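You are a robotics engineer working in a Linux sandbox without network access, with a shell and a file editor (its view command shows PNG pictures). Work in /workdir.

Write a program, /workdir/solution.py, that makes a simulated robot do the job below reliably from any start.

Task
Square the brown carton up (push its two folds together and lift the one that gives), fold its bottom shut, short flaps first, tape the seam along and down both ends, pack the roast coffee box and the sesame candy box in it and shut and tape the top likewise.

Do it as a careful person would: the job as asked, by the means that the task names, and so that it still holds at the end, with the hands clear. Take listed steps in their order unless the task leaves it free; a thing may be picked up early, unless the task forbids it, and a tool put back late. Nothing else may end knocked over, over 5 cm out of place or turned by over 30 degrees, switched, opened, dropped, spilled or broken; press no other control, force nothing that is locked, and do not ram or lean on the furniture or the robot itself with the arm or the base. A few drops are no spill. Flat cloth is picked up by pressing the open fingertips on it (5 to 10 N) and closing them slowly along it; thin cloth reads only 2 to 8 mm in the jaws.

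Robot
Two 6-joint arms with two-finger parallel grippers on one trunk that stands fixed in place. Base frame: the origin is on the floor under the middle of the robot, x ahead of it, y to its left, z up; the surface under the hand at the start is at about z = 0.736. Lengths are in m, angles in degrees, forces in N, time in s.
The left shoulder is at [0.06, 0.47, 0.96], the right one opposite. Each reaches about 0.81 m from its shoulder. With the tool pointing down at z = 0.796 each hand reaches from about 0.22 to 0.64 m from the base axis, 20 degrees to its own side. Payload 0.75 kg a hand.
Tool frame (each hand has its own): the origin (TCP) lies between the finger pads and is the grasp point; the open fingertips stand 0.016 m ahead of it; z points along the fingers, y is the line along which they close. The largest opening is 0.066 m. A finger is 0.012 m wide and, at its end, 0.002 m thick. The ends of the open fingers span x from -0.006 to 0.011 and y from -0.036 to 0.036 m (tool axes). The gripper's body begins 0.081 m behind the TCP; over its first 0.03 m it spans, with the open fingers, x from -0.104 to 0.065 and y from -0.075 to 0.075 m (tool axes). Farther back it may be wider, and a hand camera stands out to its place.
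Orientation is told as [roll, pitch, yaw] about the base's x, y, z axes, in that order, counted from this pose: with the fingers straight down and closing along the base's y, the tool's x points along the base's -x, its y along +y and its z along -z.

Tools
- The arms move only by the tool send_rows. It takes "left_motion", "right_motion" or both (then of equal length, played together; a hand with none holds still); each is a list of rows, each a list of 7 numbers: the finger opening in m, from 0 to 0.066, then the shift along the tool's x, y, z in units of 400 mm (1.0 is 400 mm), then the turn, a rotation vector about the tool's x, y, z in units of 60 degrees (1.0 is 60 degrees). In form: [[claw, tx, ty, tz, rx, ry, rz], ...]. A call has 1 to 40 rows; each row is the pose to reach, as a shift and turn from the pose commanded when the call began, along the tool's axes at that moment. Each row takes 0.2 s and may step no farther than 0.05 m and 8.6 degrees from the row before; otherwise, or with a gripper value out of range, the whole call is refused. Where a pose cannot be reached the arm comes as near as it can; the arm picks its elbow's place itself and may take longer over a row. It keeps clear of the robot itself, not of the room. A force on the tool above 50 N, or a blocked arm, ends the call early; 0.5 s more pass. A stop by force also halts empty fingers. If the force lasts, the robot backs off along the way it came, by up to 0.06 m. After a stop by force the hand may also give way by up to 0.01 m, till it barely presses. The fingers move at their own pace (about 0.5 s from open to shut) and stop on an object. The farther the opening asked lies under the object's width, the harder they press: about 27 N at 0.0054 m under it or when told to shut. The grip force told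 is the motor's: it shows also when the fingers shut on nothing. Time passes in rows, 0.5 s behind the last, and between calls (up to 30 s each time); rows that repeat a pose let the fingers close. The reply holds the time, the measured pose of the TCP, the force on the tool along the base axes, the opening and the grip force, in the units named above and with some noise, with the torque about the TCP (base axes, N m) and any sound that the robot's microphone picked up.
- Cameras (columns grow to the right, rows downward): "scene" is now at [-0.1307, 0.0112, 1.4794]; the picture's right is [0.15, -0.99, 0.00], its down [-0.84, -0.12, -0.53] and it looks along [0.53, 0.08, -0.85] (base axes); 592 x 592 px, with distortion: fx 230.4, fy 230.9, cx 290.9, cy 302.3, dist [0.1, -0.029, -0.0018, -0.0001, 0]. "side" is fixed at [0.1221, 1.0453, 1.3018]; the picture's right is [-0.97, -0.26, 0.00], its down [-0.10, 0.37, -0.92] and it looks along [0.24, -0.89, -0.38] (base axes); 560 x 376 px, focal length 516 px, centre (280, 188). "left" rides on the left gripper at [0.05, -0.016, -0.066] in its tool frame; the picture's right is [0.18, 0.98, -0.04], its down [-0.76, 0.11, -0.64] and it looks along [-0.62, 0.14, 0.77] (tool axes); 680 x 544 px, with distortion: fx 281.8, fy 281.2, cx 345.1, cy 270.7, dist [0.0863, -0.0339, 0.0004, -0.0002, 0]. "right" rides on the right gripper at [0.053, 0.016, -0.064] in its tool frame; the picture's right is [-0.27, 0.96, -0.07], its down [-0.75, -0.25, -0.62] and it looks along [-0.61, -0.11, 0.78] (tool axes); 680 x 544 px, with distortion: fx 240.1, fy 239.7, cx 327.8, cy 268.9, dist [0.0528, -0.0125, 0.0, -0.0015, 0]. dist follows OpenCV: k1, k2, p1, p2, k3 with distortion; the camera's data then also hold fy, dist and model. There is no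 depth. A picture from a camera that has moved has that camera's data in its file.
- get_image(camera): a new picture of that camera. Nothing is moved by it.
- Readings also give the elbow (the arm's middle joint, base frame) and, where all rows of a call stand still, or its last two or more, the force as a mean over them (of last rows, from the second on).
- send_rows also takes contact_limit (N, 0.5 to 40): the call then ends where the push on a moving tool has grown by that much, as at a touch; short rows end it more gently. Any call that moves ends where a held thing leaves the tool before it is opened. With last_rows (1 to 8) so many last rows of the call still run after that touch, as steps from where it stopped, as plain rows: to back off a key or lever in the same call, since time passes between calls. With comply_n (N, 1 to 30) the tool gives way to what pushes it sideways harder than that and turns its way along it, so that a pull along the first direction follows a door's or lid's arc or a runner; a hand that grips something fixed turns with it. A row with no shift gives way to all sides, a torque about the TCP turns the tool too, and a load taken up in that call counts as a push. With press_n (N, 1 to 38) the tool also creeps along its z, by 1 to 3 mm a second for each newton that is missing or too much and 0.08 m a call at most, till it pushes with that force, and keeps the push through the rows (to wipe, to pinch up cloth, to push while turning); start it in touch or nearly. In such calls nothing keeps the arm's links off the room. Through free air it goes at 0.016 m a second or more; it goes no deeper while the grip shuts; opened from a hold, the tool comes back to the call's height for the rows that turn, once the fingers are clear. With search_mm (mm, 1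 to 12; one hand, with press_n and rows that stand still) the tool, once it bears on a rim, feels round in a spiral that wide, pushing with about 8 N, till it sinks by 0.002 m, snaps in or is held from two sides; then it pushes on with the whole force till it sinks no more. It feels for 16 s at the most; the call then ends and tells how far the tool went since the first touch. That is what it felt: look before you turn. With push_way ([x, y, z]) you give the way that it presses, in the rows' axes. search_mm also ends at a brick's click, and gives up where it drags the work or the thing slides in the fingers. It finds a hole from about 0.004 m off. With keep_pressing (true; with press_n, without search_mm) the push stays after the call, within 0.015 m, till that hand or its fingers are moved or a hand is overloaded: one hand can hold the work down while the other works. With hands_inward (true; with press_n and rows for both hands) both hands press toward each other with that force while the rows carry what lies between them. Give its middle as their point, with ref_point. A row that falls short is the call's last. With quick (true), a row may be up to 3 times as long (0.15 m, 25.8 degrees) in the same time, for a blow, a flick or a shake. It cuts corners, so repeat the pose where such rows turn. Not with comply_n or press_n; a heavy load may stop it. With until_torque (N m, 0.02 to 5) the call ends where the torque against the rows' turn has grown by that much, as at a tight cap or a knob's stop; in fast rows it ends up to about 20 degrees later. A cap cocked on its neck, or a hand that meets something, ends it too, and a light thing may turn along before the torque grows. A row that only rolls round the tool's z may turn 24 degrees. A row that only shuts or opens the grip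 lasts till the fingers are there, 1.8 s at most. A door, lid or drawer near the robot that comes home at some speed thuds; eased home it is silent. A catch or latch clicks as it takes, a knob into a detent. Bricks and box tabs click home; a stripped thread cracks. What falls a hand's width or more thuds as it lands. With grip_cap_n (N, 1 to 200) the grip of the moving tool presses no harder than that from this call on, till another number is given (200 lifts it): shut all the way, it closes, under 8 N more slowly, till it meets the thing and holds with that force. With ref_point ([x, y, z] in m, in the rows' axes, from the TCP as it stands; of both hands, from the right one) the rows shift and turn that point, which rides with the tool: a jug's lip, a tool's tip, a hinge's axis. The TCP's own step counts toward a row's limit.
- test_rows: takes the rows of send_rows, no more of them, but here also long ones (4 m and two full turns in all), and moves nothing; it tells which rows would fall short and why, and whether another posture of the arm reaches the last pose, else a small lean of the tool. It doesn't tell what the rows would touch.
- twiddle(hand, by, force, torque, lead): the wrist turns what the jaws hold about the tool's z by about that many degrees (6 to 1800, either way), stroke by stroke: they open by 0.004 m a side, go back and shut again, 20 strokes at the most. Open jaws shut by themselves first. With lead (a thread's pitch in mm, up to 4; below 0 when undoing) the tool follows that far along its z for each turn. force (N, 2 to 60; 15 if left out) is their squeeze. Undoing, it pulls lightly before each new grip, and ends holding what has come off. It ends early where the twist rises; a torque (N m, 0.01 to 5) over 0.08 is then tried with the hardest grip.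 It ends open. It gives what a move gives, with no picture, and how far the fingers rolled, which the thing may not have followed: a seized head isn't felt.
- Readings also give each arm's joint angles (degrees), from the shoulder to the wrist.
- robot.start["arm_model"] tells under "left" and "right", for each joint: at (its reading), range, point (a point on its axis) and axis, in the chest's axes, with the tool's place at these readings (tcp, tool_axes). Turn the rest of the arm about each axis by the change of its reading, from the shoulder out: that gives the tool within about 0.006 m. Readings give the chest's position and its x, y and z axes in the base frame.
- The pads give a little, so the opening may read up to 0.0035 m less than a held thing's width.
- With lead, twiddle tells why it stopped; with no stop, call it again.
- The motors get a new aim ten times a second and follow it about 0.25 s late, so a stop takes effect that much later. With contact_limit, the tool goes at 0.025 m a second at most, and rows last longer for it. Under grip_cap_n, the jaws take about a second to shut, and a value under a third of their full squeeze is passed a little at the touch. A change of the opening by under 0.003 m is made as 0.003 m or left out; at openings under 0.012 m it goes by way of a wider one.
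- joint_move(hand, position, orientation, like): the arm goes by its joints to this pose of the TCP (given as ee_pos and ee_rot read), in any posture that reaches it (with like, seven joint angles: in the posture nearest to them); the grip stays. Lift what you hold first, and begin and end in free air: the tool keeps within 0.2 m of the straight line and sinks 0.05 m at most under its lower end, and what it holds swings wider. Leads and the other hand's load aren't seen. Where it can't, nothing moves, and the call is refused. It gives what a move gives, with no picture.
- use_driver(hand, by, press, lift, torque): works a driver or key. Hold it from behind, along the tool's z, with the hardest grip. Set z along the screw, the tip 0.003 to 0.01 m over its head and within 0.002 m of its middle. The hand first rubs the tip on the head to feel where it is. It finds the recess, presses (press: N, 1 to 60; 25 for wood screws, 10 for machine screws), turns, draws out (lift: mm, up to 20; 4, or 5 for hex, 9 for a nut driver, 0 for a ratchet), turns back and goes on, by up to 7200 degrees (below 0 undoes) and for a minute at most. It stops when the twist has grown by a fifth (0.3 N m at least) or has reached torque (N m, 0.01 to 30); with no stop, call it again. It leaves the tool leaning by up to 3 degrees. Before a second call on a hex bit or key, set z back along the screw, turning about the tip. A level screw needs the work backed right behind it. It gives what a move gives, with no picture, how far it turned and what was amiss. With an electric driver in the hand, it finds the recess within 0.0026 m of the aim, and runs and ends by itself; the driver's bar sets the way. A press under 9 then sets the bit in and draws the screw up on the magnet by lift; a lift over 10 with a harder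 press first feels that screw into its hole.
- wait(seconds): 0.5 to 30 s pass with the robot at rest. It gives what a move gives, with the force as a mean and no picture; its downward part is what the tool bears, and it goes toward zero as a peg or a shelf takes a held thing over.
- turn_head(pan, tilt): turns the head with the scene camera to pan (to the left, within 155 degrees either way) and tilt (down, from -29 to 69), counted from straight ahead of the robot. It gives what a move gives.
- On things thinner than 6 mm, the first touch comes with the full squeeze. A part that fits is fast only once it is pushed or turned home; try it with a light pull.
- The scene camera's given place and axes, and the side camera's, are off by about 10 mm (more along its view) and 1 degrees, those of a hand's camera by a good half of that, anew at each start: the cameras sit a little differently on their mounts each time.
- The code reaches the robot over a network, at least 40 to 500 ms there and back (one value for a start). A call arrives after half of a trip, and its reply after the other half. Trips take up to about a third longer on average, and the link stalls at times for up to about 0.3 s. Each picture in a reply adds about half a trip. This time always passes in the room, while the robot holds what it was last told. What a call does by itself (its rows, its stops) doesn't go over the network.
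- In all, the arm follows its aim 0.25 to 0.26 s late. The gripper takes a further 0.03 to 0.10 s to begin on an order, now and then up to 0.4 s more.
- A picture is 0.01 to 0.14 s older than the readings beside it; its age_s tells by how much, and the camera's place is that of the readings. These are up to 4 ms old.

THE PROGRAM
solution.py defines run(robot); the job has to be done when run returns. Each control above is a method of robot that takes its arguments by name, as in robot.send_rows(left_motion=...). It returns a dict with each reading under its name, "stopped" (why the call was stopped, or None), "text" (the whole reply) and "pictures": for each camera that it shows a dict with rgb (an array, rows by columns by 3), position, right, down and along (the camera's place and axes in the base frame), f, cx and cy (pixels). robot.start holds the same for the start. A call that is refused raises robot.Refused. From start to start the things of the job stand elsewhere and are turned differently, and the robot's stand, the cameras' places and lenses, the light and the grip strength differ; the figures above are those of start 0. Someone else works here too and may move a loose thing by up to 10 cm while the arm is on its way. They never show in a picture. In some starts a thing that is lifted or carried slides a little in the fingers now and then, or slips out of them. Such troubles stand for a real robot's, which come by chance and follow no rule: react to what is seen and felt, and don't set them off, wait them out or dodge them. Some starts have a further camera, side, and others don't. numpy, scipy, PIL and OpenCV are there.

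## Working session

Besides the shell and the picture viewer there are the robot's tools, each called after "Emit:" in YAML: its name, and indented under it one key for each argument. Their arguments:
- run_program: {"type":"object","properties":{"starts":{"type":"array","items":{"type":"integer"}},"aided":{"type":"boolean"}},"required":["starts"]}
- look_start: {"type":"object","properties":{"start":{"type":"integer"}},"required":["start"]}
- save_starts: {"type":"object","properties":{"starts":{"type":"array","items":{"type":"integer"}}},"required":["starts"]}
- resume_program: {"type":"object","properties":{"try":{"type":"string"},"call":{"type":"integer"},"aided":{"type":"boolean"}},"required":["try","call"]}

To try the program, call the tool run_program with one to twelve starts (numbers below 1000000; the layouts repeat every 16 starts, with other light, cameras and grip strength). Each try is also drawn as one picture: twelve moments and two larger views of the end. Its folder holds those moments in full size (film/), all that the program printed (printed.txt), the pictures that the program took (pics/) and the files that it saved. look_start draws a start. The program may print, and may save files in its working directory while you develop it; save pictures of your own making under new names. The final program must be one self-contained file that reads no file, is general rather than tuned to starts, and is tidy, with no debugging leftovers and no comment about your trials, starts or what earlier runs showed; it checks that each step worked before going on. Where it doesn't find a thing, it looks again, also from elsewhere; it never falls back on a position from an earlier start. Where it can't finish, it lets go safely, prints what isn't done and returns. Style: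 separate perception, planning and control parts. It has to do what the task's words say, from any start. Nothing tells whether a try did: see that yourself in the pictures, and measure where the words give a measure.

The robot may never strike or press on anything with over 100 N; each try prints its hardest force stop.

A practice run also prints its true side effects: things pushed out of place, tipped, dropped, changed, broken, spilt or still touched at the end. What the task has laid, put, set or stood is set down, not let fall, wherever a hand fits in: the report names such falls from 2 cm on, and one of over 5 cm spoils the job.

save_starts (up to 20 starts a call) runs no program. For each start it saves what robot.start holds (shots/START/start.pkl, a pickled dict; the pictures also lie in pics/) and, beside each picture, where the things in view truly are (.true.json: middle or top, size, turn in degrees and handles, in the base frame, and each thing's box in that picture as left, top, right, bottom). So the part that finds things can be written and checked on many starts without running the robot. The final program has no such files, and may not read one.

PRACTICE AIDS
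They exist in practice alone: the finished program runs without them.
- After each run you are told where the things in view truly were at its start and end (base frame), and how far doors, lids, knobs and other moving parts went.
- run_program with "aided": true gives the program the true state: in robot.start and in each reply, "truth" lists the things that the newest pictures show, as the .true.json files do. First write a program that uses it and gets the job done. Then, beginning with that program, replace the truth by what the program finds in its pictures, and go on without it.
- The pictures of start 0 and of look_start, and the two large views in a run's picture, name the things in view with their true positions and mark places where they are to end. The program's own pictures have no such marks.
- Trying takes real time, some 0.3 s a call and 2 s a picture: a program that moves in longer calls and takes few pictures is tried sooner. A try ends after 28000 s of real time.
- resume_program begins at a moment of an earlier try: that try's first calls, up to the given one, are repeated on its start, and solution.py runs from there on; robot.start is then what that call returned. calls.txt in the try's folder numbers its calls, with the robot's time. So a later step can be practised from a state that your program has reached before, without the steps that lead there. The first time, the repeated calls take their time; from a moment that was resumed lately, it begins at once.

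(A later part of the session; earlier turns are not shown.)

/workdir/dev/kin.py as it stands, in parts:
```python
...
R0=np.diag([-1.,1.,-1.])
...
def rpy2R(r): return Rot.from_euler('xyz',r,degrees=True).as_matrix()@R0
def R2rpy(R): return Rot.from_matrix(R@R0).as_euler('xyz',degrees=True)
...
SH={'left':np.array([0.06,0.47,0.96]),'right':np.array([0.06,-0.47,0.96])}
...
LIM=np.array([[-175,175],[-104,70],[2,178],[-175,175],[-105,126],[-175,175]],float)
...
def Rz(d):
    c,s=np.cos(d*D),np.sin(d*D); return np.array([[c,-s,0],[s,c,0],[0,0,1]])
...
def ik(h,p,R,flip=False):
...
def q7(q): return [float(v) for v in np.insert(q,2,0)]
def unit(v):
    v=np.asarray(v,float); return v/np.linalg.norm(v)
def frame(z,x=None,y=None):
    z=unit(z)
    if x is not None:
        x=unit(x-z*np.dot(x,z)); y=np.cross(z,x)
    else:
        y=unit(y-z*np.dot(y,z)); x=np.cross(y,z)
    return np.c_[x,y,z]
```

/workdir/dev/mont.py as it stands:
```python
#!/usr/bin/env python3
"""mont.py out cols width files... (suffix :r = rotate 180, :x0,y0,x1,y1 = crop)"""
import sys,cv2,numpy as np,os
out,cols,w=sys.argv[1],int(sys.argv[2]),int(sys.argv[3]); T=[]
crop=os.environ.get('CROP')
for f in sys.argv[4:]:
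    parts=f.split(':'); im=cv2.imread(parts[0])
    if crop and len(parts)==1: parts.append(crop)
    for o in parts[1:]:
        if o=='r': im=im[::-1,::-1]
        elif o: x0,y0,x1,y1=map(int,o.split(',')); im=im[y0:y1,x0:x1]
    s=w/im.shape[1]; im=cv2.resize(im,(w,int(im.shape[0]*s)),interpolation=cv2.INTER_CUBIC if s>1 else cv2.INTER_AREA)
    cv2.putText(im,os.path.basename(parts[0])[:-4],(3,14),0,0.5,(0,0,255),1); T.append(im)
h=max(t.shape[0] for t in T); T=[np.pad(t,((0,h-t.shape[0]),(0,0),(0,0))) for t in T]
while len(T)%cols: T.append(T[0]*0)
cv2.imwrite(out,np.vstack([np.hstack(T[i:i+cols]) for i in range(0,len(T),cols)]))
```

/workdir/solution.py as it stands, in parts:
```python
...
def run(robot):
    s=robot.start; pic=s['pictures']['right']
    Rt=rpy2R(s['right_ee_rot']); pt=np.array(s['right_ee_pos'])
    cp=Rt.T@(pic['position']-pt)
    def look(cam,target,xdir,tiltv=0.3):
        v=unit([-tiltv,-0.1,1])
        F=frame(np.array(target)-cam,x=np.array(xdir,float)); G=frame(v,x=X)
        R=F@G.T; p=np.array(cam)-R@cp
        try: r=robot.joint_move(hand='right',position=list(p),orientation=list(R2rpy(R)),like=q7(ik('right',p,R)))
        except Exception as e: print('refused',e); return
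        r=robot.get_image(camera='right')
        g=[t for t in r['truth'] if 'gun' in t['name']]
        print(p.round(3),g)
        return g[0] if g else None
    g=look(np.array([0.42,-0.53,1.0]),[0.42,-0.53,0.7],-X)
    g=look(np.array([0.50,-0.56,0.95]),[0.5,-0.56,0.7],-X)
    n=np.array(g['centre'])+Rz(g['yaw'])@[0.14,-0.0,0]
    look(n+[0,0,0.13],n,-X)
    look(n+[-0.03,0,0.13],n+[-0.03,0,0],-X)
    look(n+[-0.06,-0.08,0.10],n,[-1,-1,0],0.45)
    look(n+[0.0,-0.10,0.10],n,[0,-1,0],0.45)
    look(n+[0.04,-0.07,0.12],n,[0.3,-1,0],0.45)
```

Emit:
run_program:
  starts: [0]
  aided: true

```text
start 0: the program ran to its end; ended at 13 s after 14 calls; force stops 0; side effects: none; picture: runs/003_start0/film.png
truly, at the start (base frame, m): brown carton middle [0.424, -0.119, 0.738], turned -112.0 degrees; roast coffee box middle [0.576, 0.081, 0.768], turned -14.0 degrees; brown carton inside top [0.383, -0.102, 0.815], turned -112.0 degrees; sesame candy box middle [0.372, 0.085, 0.758], turned -21.0 degrees; brown carton back wall middle [0.366, -0.257, 0.747], turned to 178.0 degrees (shut 90.0, open 0.0); brown carton back bottom flap middle [0.284, -0.223, 0.747], turned to 0.0 degrees (shut 90.0, open 0.0); brown carton back top flap middle [0.449, -0.291, 0.747], turned to 0.0 degrees (shut 90.0, open 0.0); brown carton front bottom flap middle [0.342, -0.085, 0.738], turned to 0.0 degrees (shut 90.0, open 0.0); brown carton left wall middle [0.437, -0.086, 0.744], turned to 2.0 degrees (shut 90.0, open 0.0); brown carton left bottom flap middle [0.359, -0.054, 0.744], turned to 0.0 degrees (shut 90.0, open 0.0); brown carton front top flap middle [0.506, -0.153, 0.738], turned to 0.0 degrees (shut 90.0, open 0.0); brown carton left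 top flap middle [0.516, -0.119, 0.744], turned to 0.0 degrees (shut 90.0, open 0.0); yellow lantern pane middle [0.6, 0.912, 0.791], turned -97.0 degrees; red tape gun middle [0.418, -0.532, 0.765], turned -29.0 degrees; carton leaflet middle [0.728, -0.26, 0.869], turned -95.0 degrees; red lantern pane middle [0.652, 0.905, 0.791], turned -97.0 degrees
truly, at the end (base frame, m): brown carton middle [0.424, -0.119, 0.738], turned -112.0 degrees; roast coffee box middle [0.576, 0.081, 0.768], turned -14.0 degrees; brown carton inside top [0.383, -0.102, 0.815], turned -112.0 degrees; sesame candy box middle [0.372, 0.085, 0.758], turned -21.0 degrees; red tape gun middle [0.418, -0.532, 0.765], turned -29.0 degrees; brown carton right top flap middle [0.431, -0.322, 0.741], turned to -0.0 degrees (shut 90.0, open 0.0); brown carton back top flap middle [0.449, -0.291, 0.747], turned to 0.0 degrees (shut 90.0, open 0.0); carton leaflet middle [0.728, -0.26, 0.869], turned -95.0 degrees; brown carton right wall middle [0.353, -0.29, 0.741], turned to 2.0 degrees (shut 90.0, open 0.0); brown carton back wall middle [0.366, -0.257, 0.747], turned to 178.0 degrees (shut 90.0, open 0.0); yellow lantern pane middle [0.6, 0.912, 0.791], turned -97.0 degrees; red lantern pane middle [0.652, 0.905, 0.791], turned -97.0 degrees
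truly, parts that move: brown carton back wall turns from 90 (shut) to 0 (open) degrees: 178 at the start, 178 to 178 on the way, 178 at the end; brown carton back bottom flap turns from 90 (shut) to 0 (open) degrees: 0 at the start, 0 to 0 on the way, 0 at the end; brown carton back top flap turns from 90 (shut) to 0 (open) degrees: 0 at the start, 0 to 0 on the way, 0 at the end; brown carton front bottom flap turns from 90 (shut) to 0 (open) degrees: 0 at the start, 0 to 0 on the way, 0 at the end; brown carton left wall turns from 90 (shut) to 0 (open) degrees: 2 at the start, 2 to 2 on the way, 2 at the end; brown carton left bottom flap turns from 90 (shut) to 0 (open) degrees: 0 at the start, 0 to 0 on the way, 0 at the end; brown carton front top flap turns from 90 (shut) to 0 (open) degrees: 0 at the start, 0 to 0 on the way, 0 at the end; brown carton left top flap turns from 90 (shut) to 0 (open) degrees: 0 at the start, 0 to 0 on the way, 0 at the end
[ 0.453 -0.54   0.923] [{'name': 'red tape gun', 'centre': [0.418, -0.532, 0.765], 'size': [0.307, 0.125, 0.058], 'yaw': -29.0, 'tilt': 0, 'foot_top_z': [0.736, 0.794], 'handles': [[0.327, -0.502, 0.765]]}]
[ 0.533 -0.57   0.873] [{'name': 'red tape gun', 'centre': [0.418, -0.532, 0.765], 'size': [0.307, 0.125, 0.058], 'yaw': -29.0, 'tilt': 0, 'foot_top_z': [0.736, 0.794], 'handles': [[0.327, -0.502, 0.765]]}]
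[ 0.573 -0.61   0.818] [{'name': 'red tape gun', 'centre': [0.418, -0.532, 0.765], 'size': [0.307, 0.125, 0.058], 'yaw': -29.0, 'tilt': 0, 'foot_top_z': [0.736, 0.794], 'handles': [[0.327, -0.502, 0.765]]}]
[ 0.543 -0.61   0.818] [{'name': 'red tape gun', 'centre': [0.418, -0.532, 0.765], 'size': [0.307, 0.125, 0.058], 'yaw': -29.0, 'tilt': 0, 'foot_top_z': [0.736, 0.794], 'handles': [[0.327, -0.502, 0.765]]}]
[ 0.535 -0.632  0.822] [{'name': 'red tape gun', 'centre': [0.418, -0.532, 0.765], 'size': [0.307, 0.125, 0.058], 'yaw': -29.0, 'tilt': 0, 'foot_top_z': [0.736, 0.794], 'handles': [[0.327, -0.502, 0.765]]}]
[ 0.551 -0.627  0.824] [{'name': 'red tape gun', 'centre': [0.418, -0.532, 0.765], 'size': [0.307, 0.125, 0.058], 'yaw': -29.0, 'tilt': 0, 'foot_top_z': [0.736, 0.794], 'handles': [[0.327, -0.502, 0.765]]}]
[ 0.564 -0.609  0.829] [{'name': 'red tape gun', 'centre': [0.418, -0.532, 0.765], 'size': [0.307, 0.125, 0.058], 'yaw': -29.0, 'tilt': 0, 'foot_top_z': [0.736, 0.794], 'handles': [[0.327, -0.502, 0.765]]}]
```

```bash
cd /workdir; P=runs/003_start0/pics; dev/mont.py view/a.png 3 660 $P/004_right.png:r $P/006_right.png:r $P/008_right.png:r $P/010_right.png:r $P/012_right.png:r $P/014_right.png:r
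```

```text
[ WARN:0@0.025] global loadsave.cpp:275 findDecoder imread_('runs/003_start0/pics/006_right.png'): can't open/read file: check file path/integrity
Traceback (most recent call last):
  File "/workdir/dev/mont.py", line 10, in <module>
    if o=='r': im=im[::-1,::-1]
                  ~~^^^^^^^^^^^
TypeError: 'NoneType' object is not subscriptable
```

View /workdir/view/a.png

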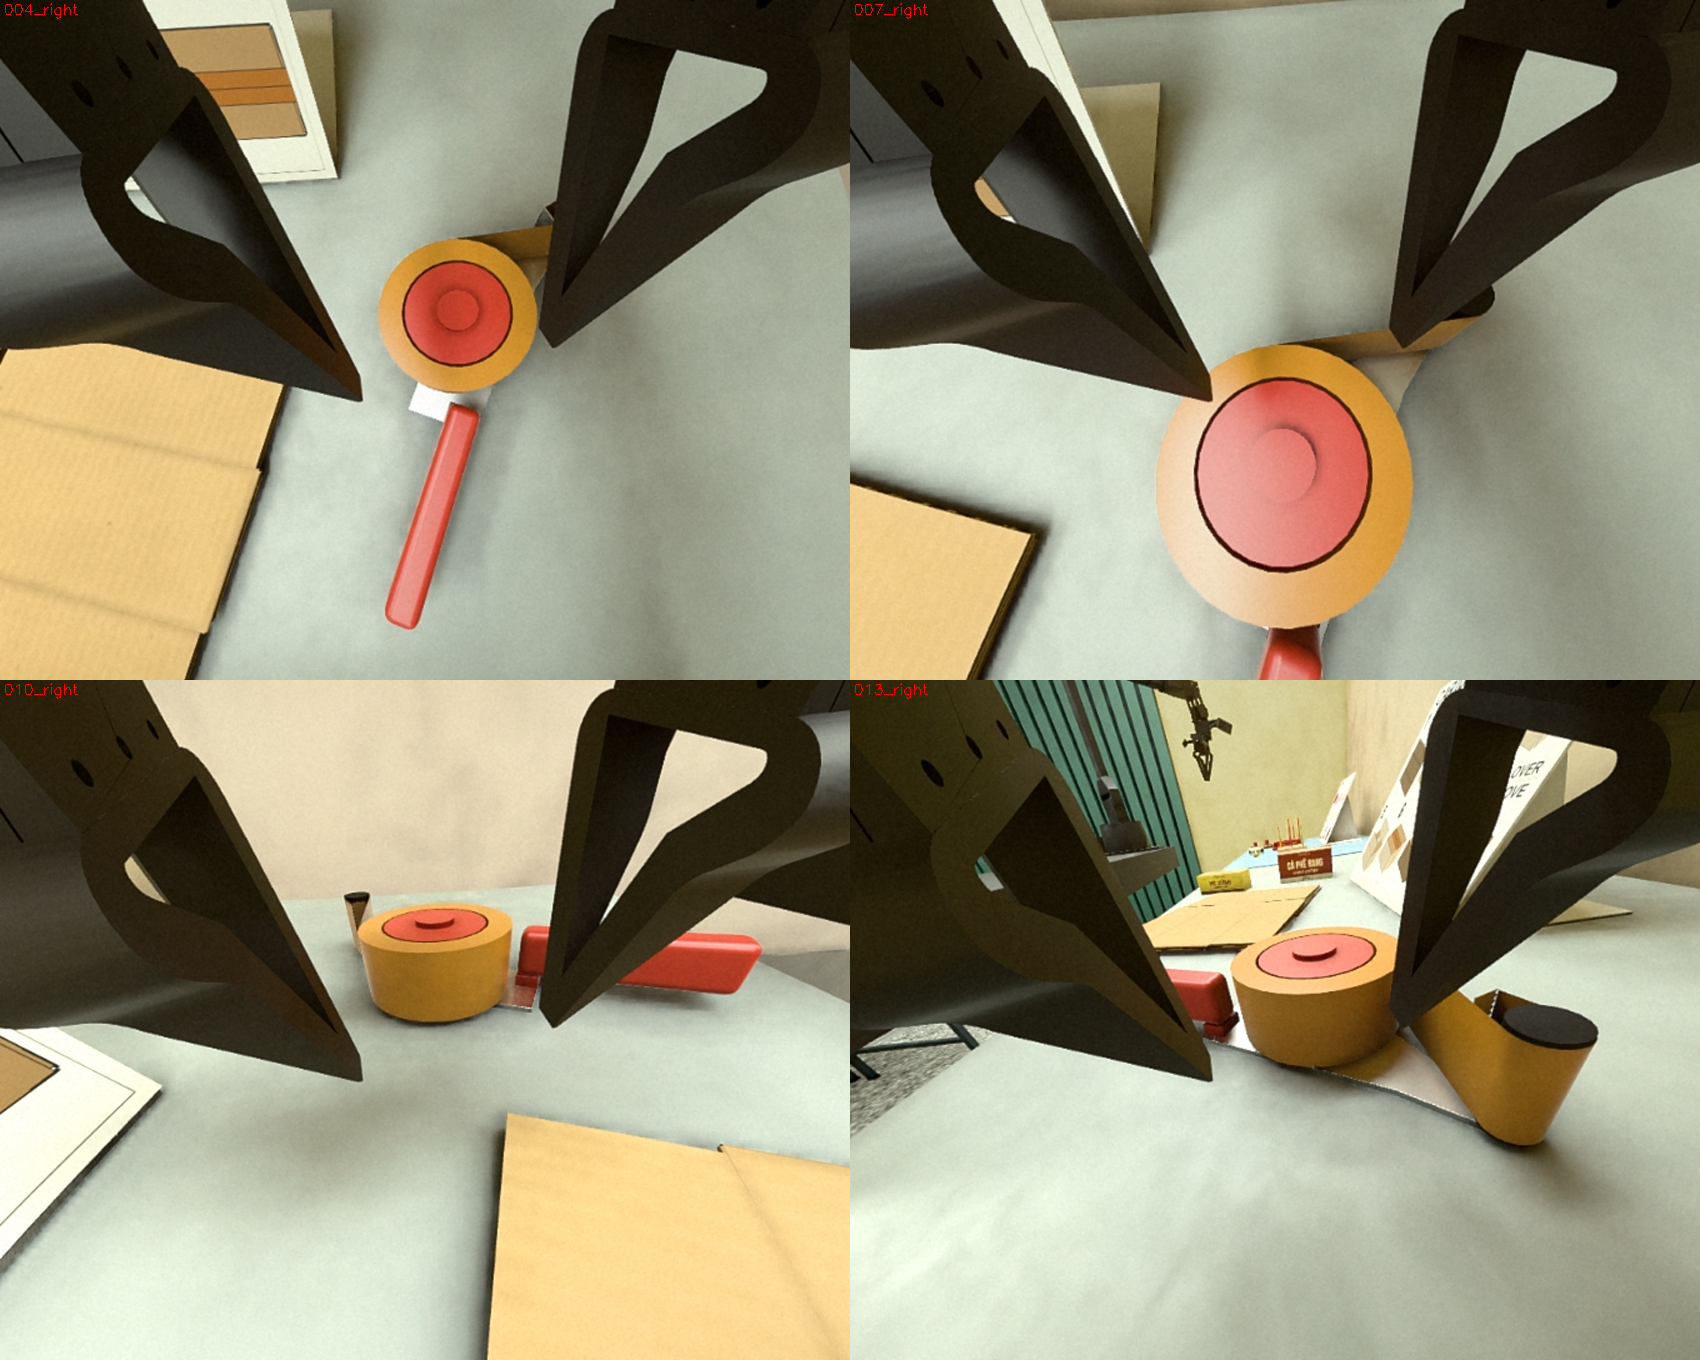

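```bash
cd /workdir; P=runs/003_start0/pics; ls $P | grep png | tr '\n' ' '; dev/mont.py view/a.png 3 600 $(ls $P/*_right.png | tail -6 | sed 's/$/:r/')
```

```text
000_left.png 000_right.png 000_scene.png 000_side.png 002_right.png 004_right.png 007_right.png 009_right.png 011_right.png 014_right.png 016_right.png 
```

View /workdir/view/a.png

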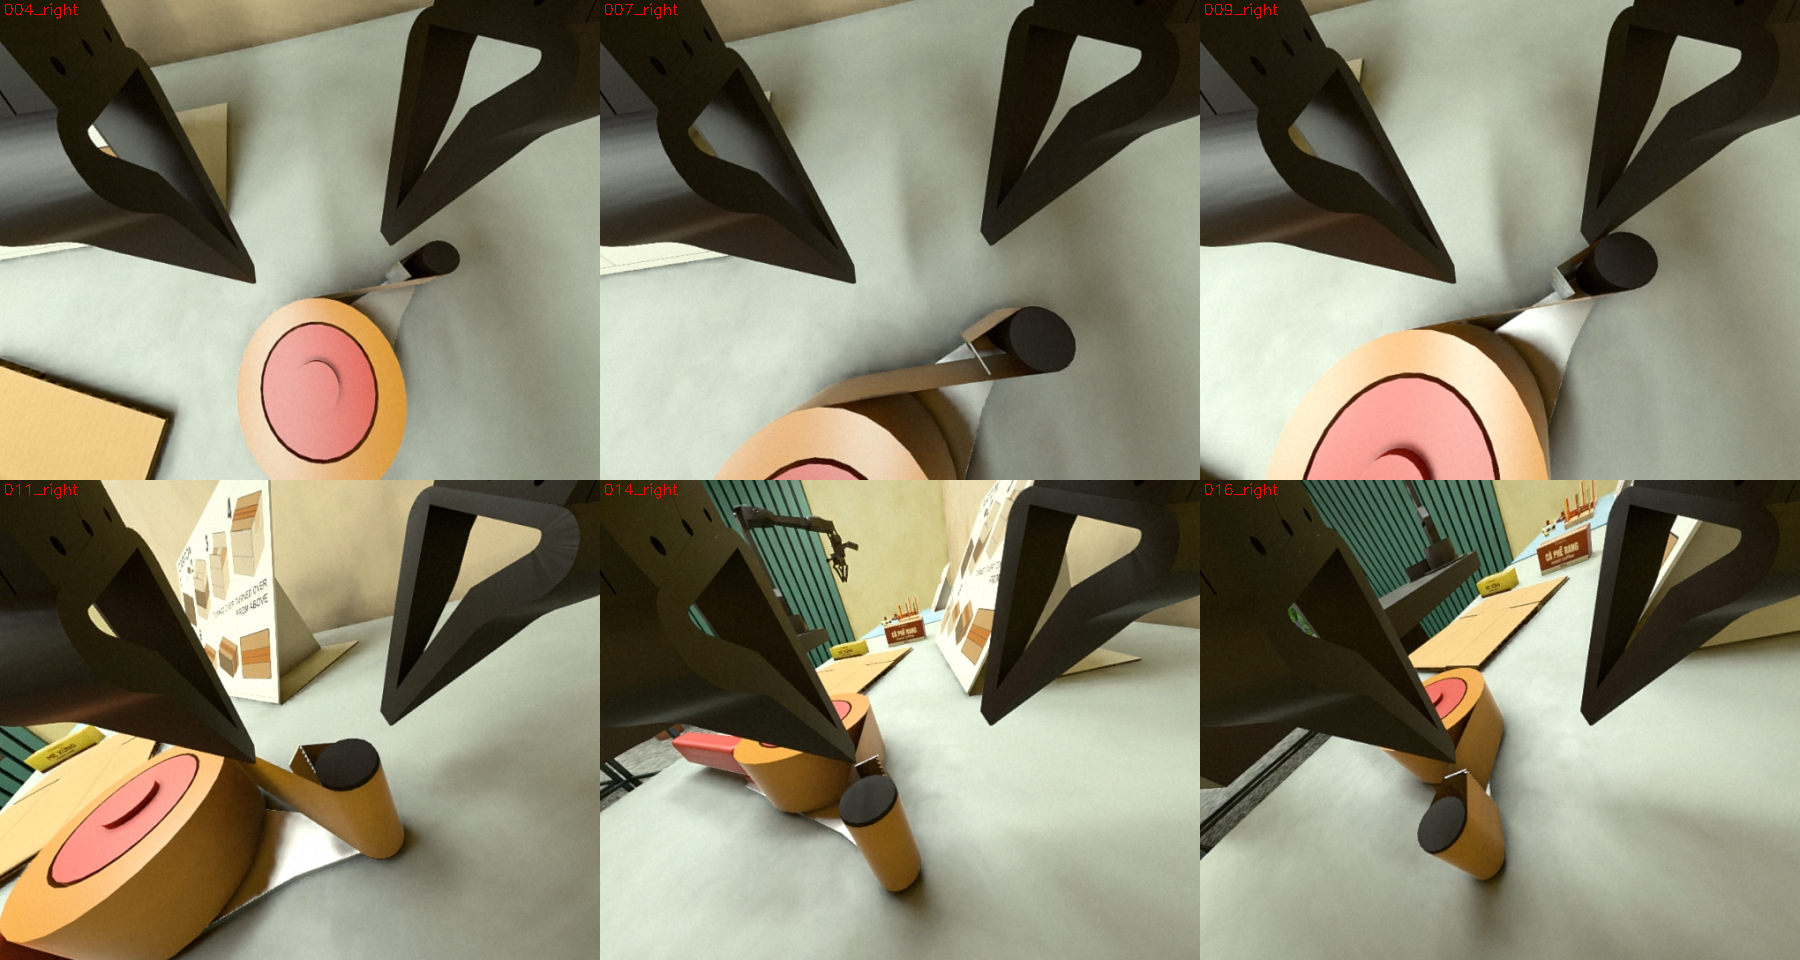

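```bash
cd /workdir; cat > dev/cam.py <<'E'
import json,cv2,numpy as np
def load(f):
    f=f.replace('.png','').replace('.json','')
    p=json.load(open(f+'.json')); p={k:(np.array(v) if isinstance(v,list) else v) for k,v in p.items()}
    p['rgb']=cv2.imread(f+'.png')[:,:,::-1].copy(); return p
def axes(p):
    R=np.c_[p['right'],p['down'],p['along']]; u,_,v=np.linalg.svd(R); return u@v
def proj(p,P):
    c=(np.asarray(P,float)-p['position'])@axes(p); z=np.maximum(c[...,2],1e-4)
    x,y=c[...,0]/z,c[...,1]/z
    k1,k2,p1,p2,k3=p.get('dist',np.zeros(5)); r=np.minimum(x*x+y*y,3.2); g=1+r*(k1+r*(k2+r*k3))
    xd=x*g+2*p1*x*y+p2*(r+2*x*x); yd=y*g+p1*(r+2*y*y)+2*p2*x*y
    return np.stack([p['f']*xd+p['cx'],p.get('fy',p['f'])*yd+p['cy']],-1)
def ray(p,uv):
    K=np.array([[p['f'],0,p['cx']],[0,p.get('fy',p['f']),p['cy']],[0,0,1]])
    n=cv2.undistortPoints(np.asarray(uv,float).reshape(-1,1,2),K,np.asarray(p.get('dist',np.zeros(5)),float))[:,0]
    d=np.c_[n,np.ones(len(n))]@axes(p).T; return d/np.linalg.norm(d,axis=1)[:,None]
def onplane(p,uv,z):
    d=ray(p,uv); return p['position']+d*((z-p['position'][2])/d[:,2])[:,None]
def rectify(p,o,ex,ey,w,h,res):
    a,b=np.meshgrid((np.arange(w)-w/2)*res,-(np.arange(h)-h/2)*res)
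    uv=proj(p,np.array(o)+a[...,None]*ex+b[...,None]*ey).astype(np.float32)
    return cv2.remap(p['rgb'],uv[...,0],uv[...,1],cv2.INTER_CUBIC)
E
python3 - <<'E'
import sys; sys.path.insert(0,'dev')
from kin import *; from cam import *
R=Rz(-29); T=[]
for n in ('002','004','009'):
    p=load(f'runs/003_start0/pics/{n}_right'); print(R.T@(p['position']-[0.418,-0.532,0.79]))
    im=rectify(p,[0.418,-0.532,0.79],R[:,0],R[:,1],1440,600,0.00025)[:,:,::-1].copy()
    for x in range(-18,19,2): cv2.line(im,(720+x*40,0),(720+x*40,600),(255,0,0),1); cv2.putText(im,str(x*10),(722+x*40,12),0,0.45,(0,0,255))
    for y in range(-6,7,2): cv2.line(im,(0,300-y*40),(1440,300-y*40),(255,0,0),1); cv2.putText(im,str(y*10),(2,298-y*40),0,0.45,(0,0,255))
    T.append(im)
cv2.imwrite('view/a.png',np.vstack([T[0],T[2]]))
E
```

```text
[-0.00187274  0.00193464  0.2042    ]
[0.08206984 0.01633652 0.1524    ]
[ 0.11048128 -0.01284857  0.0864    ]
```

View /workdir/view/a.png

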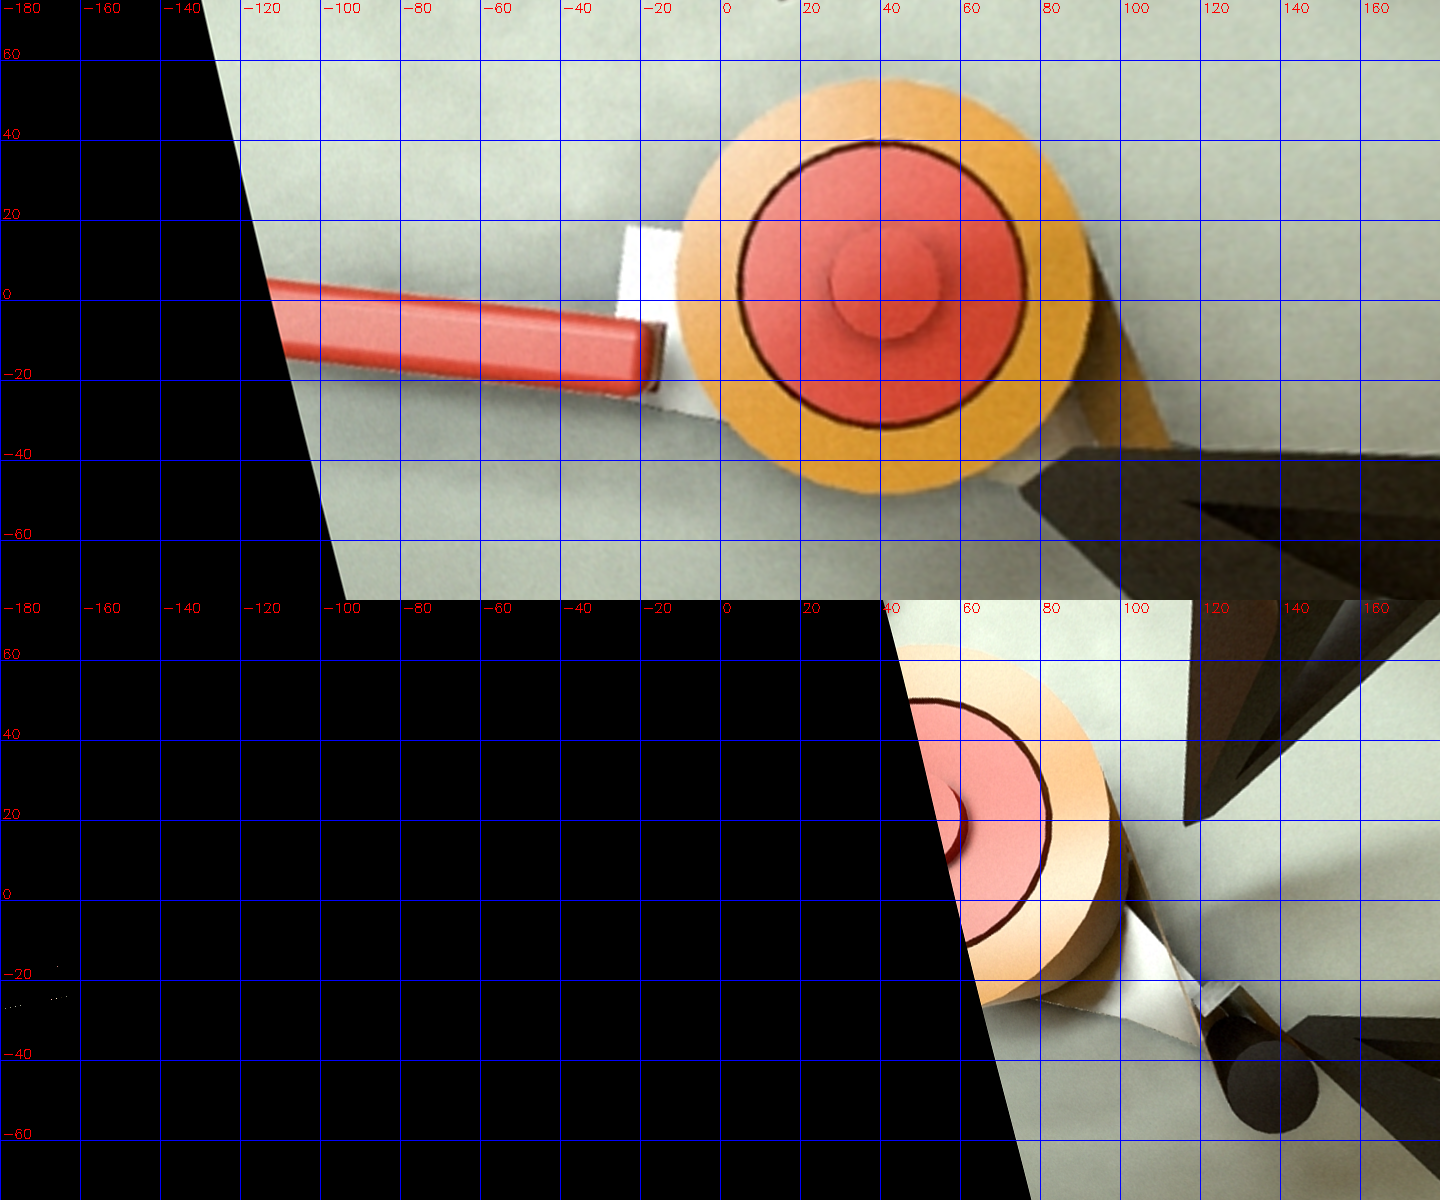

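```bash
cd /workdir
cat > solution.py <<'E'
import sys; sys.path.insert(0,'/workdir/dev')
from kin import *
import pickle
def run(robot):
    s=robot.start; rng=np.random.default_rng(0); log=[]
    t=[t for t in s['truth'] if t['name']=='brown carton'][0]
    c=np.array(t['centre'])+Rz(t['yaw'])@[0.075,0,0]
    park={'left':(0.35,0.5,1.05),'right':(0.35,-0.6,1.05)}
    for h in park: robot.joint_move(hand=h,position=list(park[h]),orientation=[0,0,0])
    for h in('right','left'):
        pic=s['pictures'][h]; Rt=rpy2R(s[h+'_ee_rot']); cp=Rt.T@(pic['position']-np.array(s[h+'_ee_pos']))
        n=0
        while n<28:
            cam=c+rng.uniform([-0.1,-0.3,0.17],[0.15,0.3,0.38])
            xd=Rz(rng.uniform(-110,110))@unit((SH[h]-c)*[1,1,0])-0.3*Z
            R=frame(c-cam,x=xd)@frame([-0.35,0,1],x=X).T; p=cam-R@cp
            q=ik(h,p,R)
            if q is None or (q<LIM[:,0]+8).any() or (q>LIM[:,1]-5).any() or q[2]<25 or p[2]<0.87 or abs(q[3])>110 or (p-R[:,2]*0.2)[0]>0.55: continue
            try: r=robot.joint_move(hand=h,position=list(p),orientation=list(R2rpy(R)),like=q7(q))
            except robot.Refused as e: print('refused',e); continue
            robot.wait(seconds=0.5)
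            r=robot.get_image(camera=h); n+=1
            log.append(dict(h=h,qc=q,r=r))
        robot.joint_move(hand=h,position=list(park[h]),orientation=[0,0,0],like=q7(ik(h,park[h],R0)))
    pickle.dump((s,log),open('cal.pkl','wb'))
E
```

```text
(no output)
```

Emit:
run_program:
  starts: [1,13]
  aided: true

```text
start 1: the program ran to its end; ended at 182 s after 172 calls; force stops 0; side effects: none; picture: runs/004_start1/film.png
truly, at the start (base frame, m): brown carton middle [0.355, -0.009, 0.745], turned -109.0 degrees; roast coffee box middle [0.574, 0.076, 0.774], turned 138.0 degrees; brown carton inside top [0.313, 0.005, 0.821], turned -109.0 degrees; sesame candy box middle [0.395, 0.201, 0.764], turned 95.0 degrees; brown carton back wall middle [0.307, -0.152, 0.754], turned to 178.0 degrees (shut 90.0, open 0.0); brown carton back top flap middle [0.392, -0.18, 0.754], turned to 0.0 degrees (shut 90.0, open 0.0); brown carton back bottom flap middle [0.223, -0.123, 0.754], turned to 0.0 degrees (shut 90.0, open 0.0); brown carton front top flap middle [0.439, -0.038, 0.745], turned to 0.0 degrees (shut 90.0, open 0.0); brown carton left wall middle [0.366, 0.024, 0.751], turned to 2.0 degrees (shut 90.0, open 0.0); brown carton front bottom flap middle [0.271, 0.019, 0.745], turned to 0.0 degrees (shut 90.0, open 0.0); brown carton left top flap middle [0.447, -0.003, 0.751], turned to 0.0 degrees (shut 90.0, open 0.0); brown carton left bottom flap middle [0.286, 0.051, 0.751], turned to 0.0 degrees (shut 90.0, open 0.0); red tape gun middle [0.488, -0.407, 0.772], turned 14.0 degrees
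truly, at the end (base frame, m): brown carton middle [0.355, -0.009, 0.745], turned -109.0 degrees; roast coffee box middle [0.574, 0.076, 0.774], turned 138.0 degrees; brown carton inside top [0.313, 0.005, 0.821], turned -109.0 degrees; sesame candy box middle [0.395, 0.201, 0.764], turned 95.0 degrees; red tape gun middle [0.488, -0.407, 0.772], turned 14.0 degrees
truly, parts that move: brown carton back wall turns from 90 (shut) to 0 (open) degrees: 178 at the start, 178 to 178 on the way, 178 at the end; brown carton back top flap turns from 90 (shut) to 0 (open) degrees: 0 at the start, 0 to 0 on the way, 0 at the end; brown carton back bottom flap turns from 90 (shut) to 0 (open) degrees: 0 at the start, 0 to 0 on the way, 0 at the end; brown carton front top flap turns from 90 (shut) to 0 (open) degrees: 0 at the start, 0 to 0 on the way, 0 at the end; brown carton left wall turns from 90 (shut) to 0 (open) degrees: 2 at the start, 2 to 2 on the way, 2 at the end; brown carton front bottom flap turns from 90 (shut) to 0 (open) degrees: 0 at the start, 0 to 0 on the way, 0 at the end; brown carton left top flap turns from 90 (shut) to 0 (open) degrees: 0 at the start, 0 to 0 on the way, 0 at the end; brown carton left bottom flap turns from 90 (shut) to 0 (open) degrees: 0 at the start, 0 to 0 on the way, 0 at the end

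start 13: the program ran to its end; ended at 194 s after 172 calls; force stops 0; side effects: none; picture: runs/004_start13/film.png
truly, at the start (base frame, m): brown carton middle [0.439, 0.001, 0.751], turned -82.0 degrees; roast coffee box middle [0.279, 0.153, 0.779], turned -69.0 degrees; brown carton inside top [0.394, -0.005, 0.828], turned -82.0 degrees; sesame candy box middle [0.445, 0.181, 0.769], turned 12.0 degrees; brown carton back bottom flap middle [0.371, -0.16, 0.76], turned to 0.0 degrees (shut 90.0, open 0.0); brown carton back wall middle [0.459, -0.148, 0.76], turned to 178.0 degrees (shut 90.0, open 0.0); brown carton right bottom flap middle [0.38, -0.194, 0.754], turned to -0.0 degrees (shut 90.0, open 0.0); brown carton front bottom flap middle [0.351, -0.011, 0.751], turned to 0.0 degrees (shut 90.0, open 0.0); brown carton back top flap middle [0.547, -0.135, 0.76], turned to 0.0 degrees (shut 90.0, open 0.0); brown carton left bottom flap middle [0.35, 0.024, 0.758], turned to 0.0 degrees (shut 90.0, open 0.0); brown carton left wall middle [0.434, 0.036, 0.758], turned to 2.0 degrees (shut 90.0, open 0.0); brown carton front top flap middle [0.527, 0.013, 0.751], turned to 0.0 degrees (shut 90.0, open 0.0); brown carton left top flap middle [0.518, 0.047, 0.758], turned to 0.0 degrees (shut 90.0, open 0.0); red tape gun middle [0.445, -0.438, 0.779], turned 41.0 degrees; carton leaflet middle [0.727, -0.175, 0.882], turned -90.0 degrees
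truly, at the end (base frame, m): brown carton middle [0.439, 0.001, 0.751], turned -82.0 degrees; roast coffee box middle [0.279, 0.153, 0.779], turned -69.0 degrees; brown carton inside top [0.394, -0.005, 0.828], turned -82.0 degrees; sesame candy box middle [0.445, 0.181, 0.769], turned 12.0 degrees; red tape gun middle [0.445, -0.438, 0.779], turned 41.0 degrees
truly, parts that move: brown carton back bottom flap turns from 90 (shut) to 0 (open) degrees: 0 at the start, 0 to 0 on the way, 0 at the end; brown carton back wall turns from 90 (shut) to 0 (open) degrees: 178 at the start, 178 to 178 on the way, 178 at the end; brown carton right bottom flap turns from 90 (shut) to 0 (open) degrees: -0 at the start, -0 to -0 on the way, -0 at the end; brown carton front bottom flap turns from 90 (shut) to 0 (open) degrees: 0 at the start, 0 to 0 on the way, 0 at the end; brown carton back top flap turns from 90 (shut) to 0 (open) degrees: 0 at the start, 0 to 0 on the way, 0 at the end; brown carton left bottom flap turns from 90 (shut) to 0 (open) degrees: 0 at the start, 0 to 0 on the way, 0 at the end; brown carton left wall turns from 90 (shut) to 0 (open) degrees: 2 at the start, 2 to 2 on the way, 2 at the end; brown carton front top flap turns from 90 (shut) to 0 (open) degrees: 0 at the start, 0 to 0 on the way, 0 at the end
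```

```bash
cd /workdir; cat > dev/calstudy.py <<'E'
import sys; sys.path.insert(0,'/workdir/dev')
from kin import *; from cam import *
import pickle
from scipy.optimize import least_squares
from scipy.ndimage import map_coordinates
np.set_printoptions(precision=4,suppress=True,linewidth=160)
# flat carton in frame of front wall centre at table level: u along (to right fold), v toward top flaps
LOC={'brown carton':(0,0,.002),'brown carton back wall':(.15,0,.0112),'brown carton back top flap':(.15,.089,.0112),'brown carton back bottom flap':(.15,-.089,.0112),
'brown carton front top flap':(0,.089,.002),'brown carton front bottom flap':(0,-.089,.002),'brown carton left wall':(-.035,0,.0086),'brown carton left top flap':(-.035,.085,.0086),'brown carton left bottom flap':(-.035,-.085,.0086)}
def true_pose(truth):
    A=[];B=[]
    for t in truth:
        if t['name'] in LOC: A.append(LOC[t['name']]);B.append(t['centre'])
    A=np.array(A);B=np.array(B); y=[t['yaw'] for t in truth if t['name']=='brown carton inside'][0]
    r=least_squares(lambda x:np.r_[(A@Rz(x[3]).T+x[:3]-B).ravel(),(x[3]-y)*1e-3],np.r_[B[0],y]); return r.x[:3],Rz(r.x[3]),abs(r.fun).max()
def zt(u): return 0.008+min(u+.11,.15)*0.0349
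def edges(g):
    a,b,c,d,e=g # long flap end, short flap end, flap inset, slot centre, wall overhang
    E=[]
    for s in(1,-1):
        E+=[((.05,s*a),(.25,s*a),(0,s)),((-.1,s*b),(.03,s*b),(0,s)),((-.11+c,s*.058),(-.11+c,s*.115),(-1,0)),((.26-c,s*.058),(.26-c,s*.12),(1,0))]
    E+=[((-.11-e,-.04),(-.11-e,.04),(-1,0)),((.26+e,-.04),(.26+e,.04),(1,0))]
    P=[];N=[]
    for p,q,n in E:
        for t in np.linspace(0,1,12):
            w=np.array(p)*(1-t)+np.array(q)*t; P.append([w[0],w[1],zt(w[0])]); N.append([n[0],n[1],0])
    return np.array(P),np.array(N,float)
G0=np.array([.1275,.1235,.003,.04,0])
def moved(p,x):
    R=Rot.from_rotvec(x[3:]).as_matrix(); q=dict(p); q['position']=p['position']+x[:3]
    for k in('right','down','along'): q[k]=R@p[k]
    return q
if __name__=='__main__':
    s,log=pickle.load(open(sys.argv[1]+'/cal.pkl','rb')); o,R,e=true_pose(s['truth']); print(o,e)
    P,N=edges(G0); T=[]
    for l in log[::5]:
        p=l['r']['pictures'][l['h']]; im=p['rgb'][:,:,::-1].copy()
        for uv in proj(p,P@R.T+o): cv2.circle(im,tuple(uv.round().astype(int).tolist()),2,(255,0,0),-1)
        T.append(cv2.resize(im,(408,326),interpolation=cv2.INTER_AREA))
    cv2.imwrite('view/a.png',np.vstack([np.hstack(T[i:i+4]) for i in(0,4,8)]))
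E
python3 dev/calstudy.py runs/004_start1
```

```text
[ 0.3551 -0.0093  0.7427] 0.0005017037240651612
```

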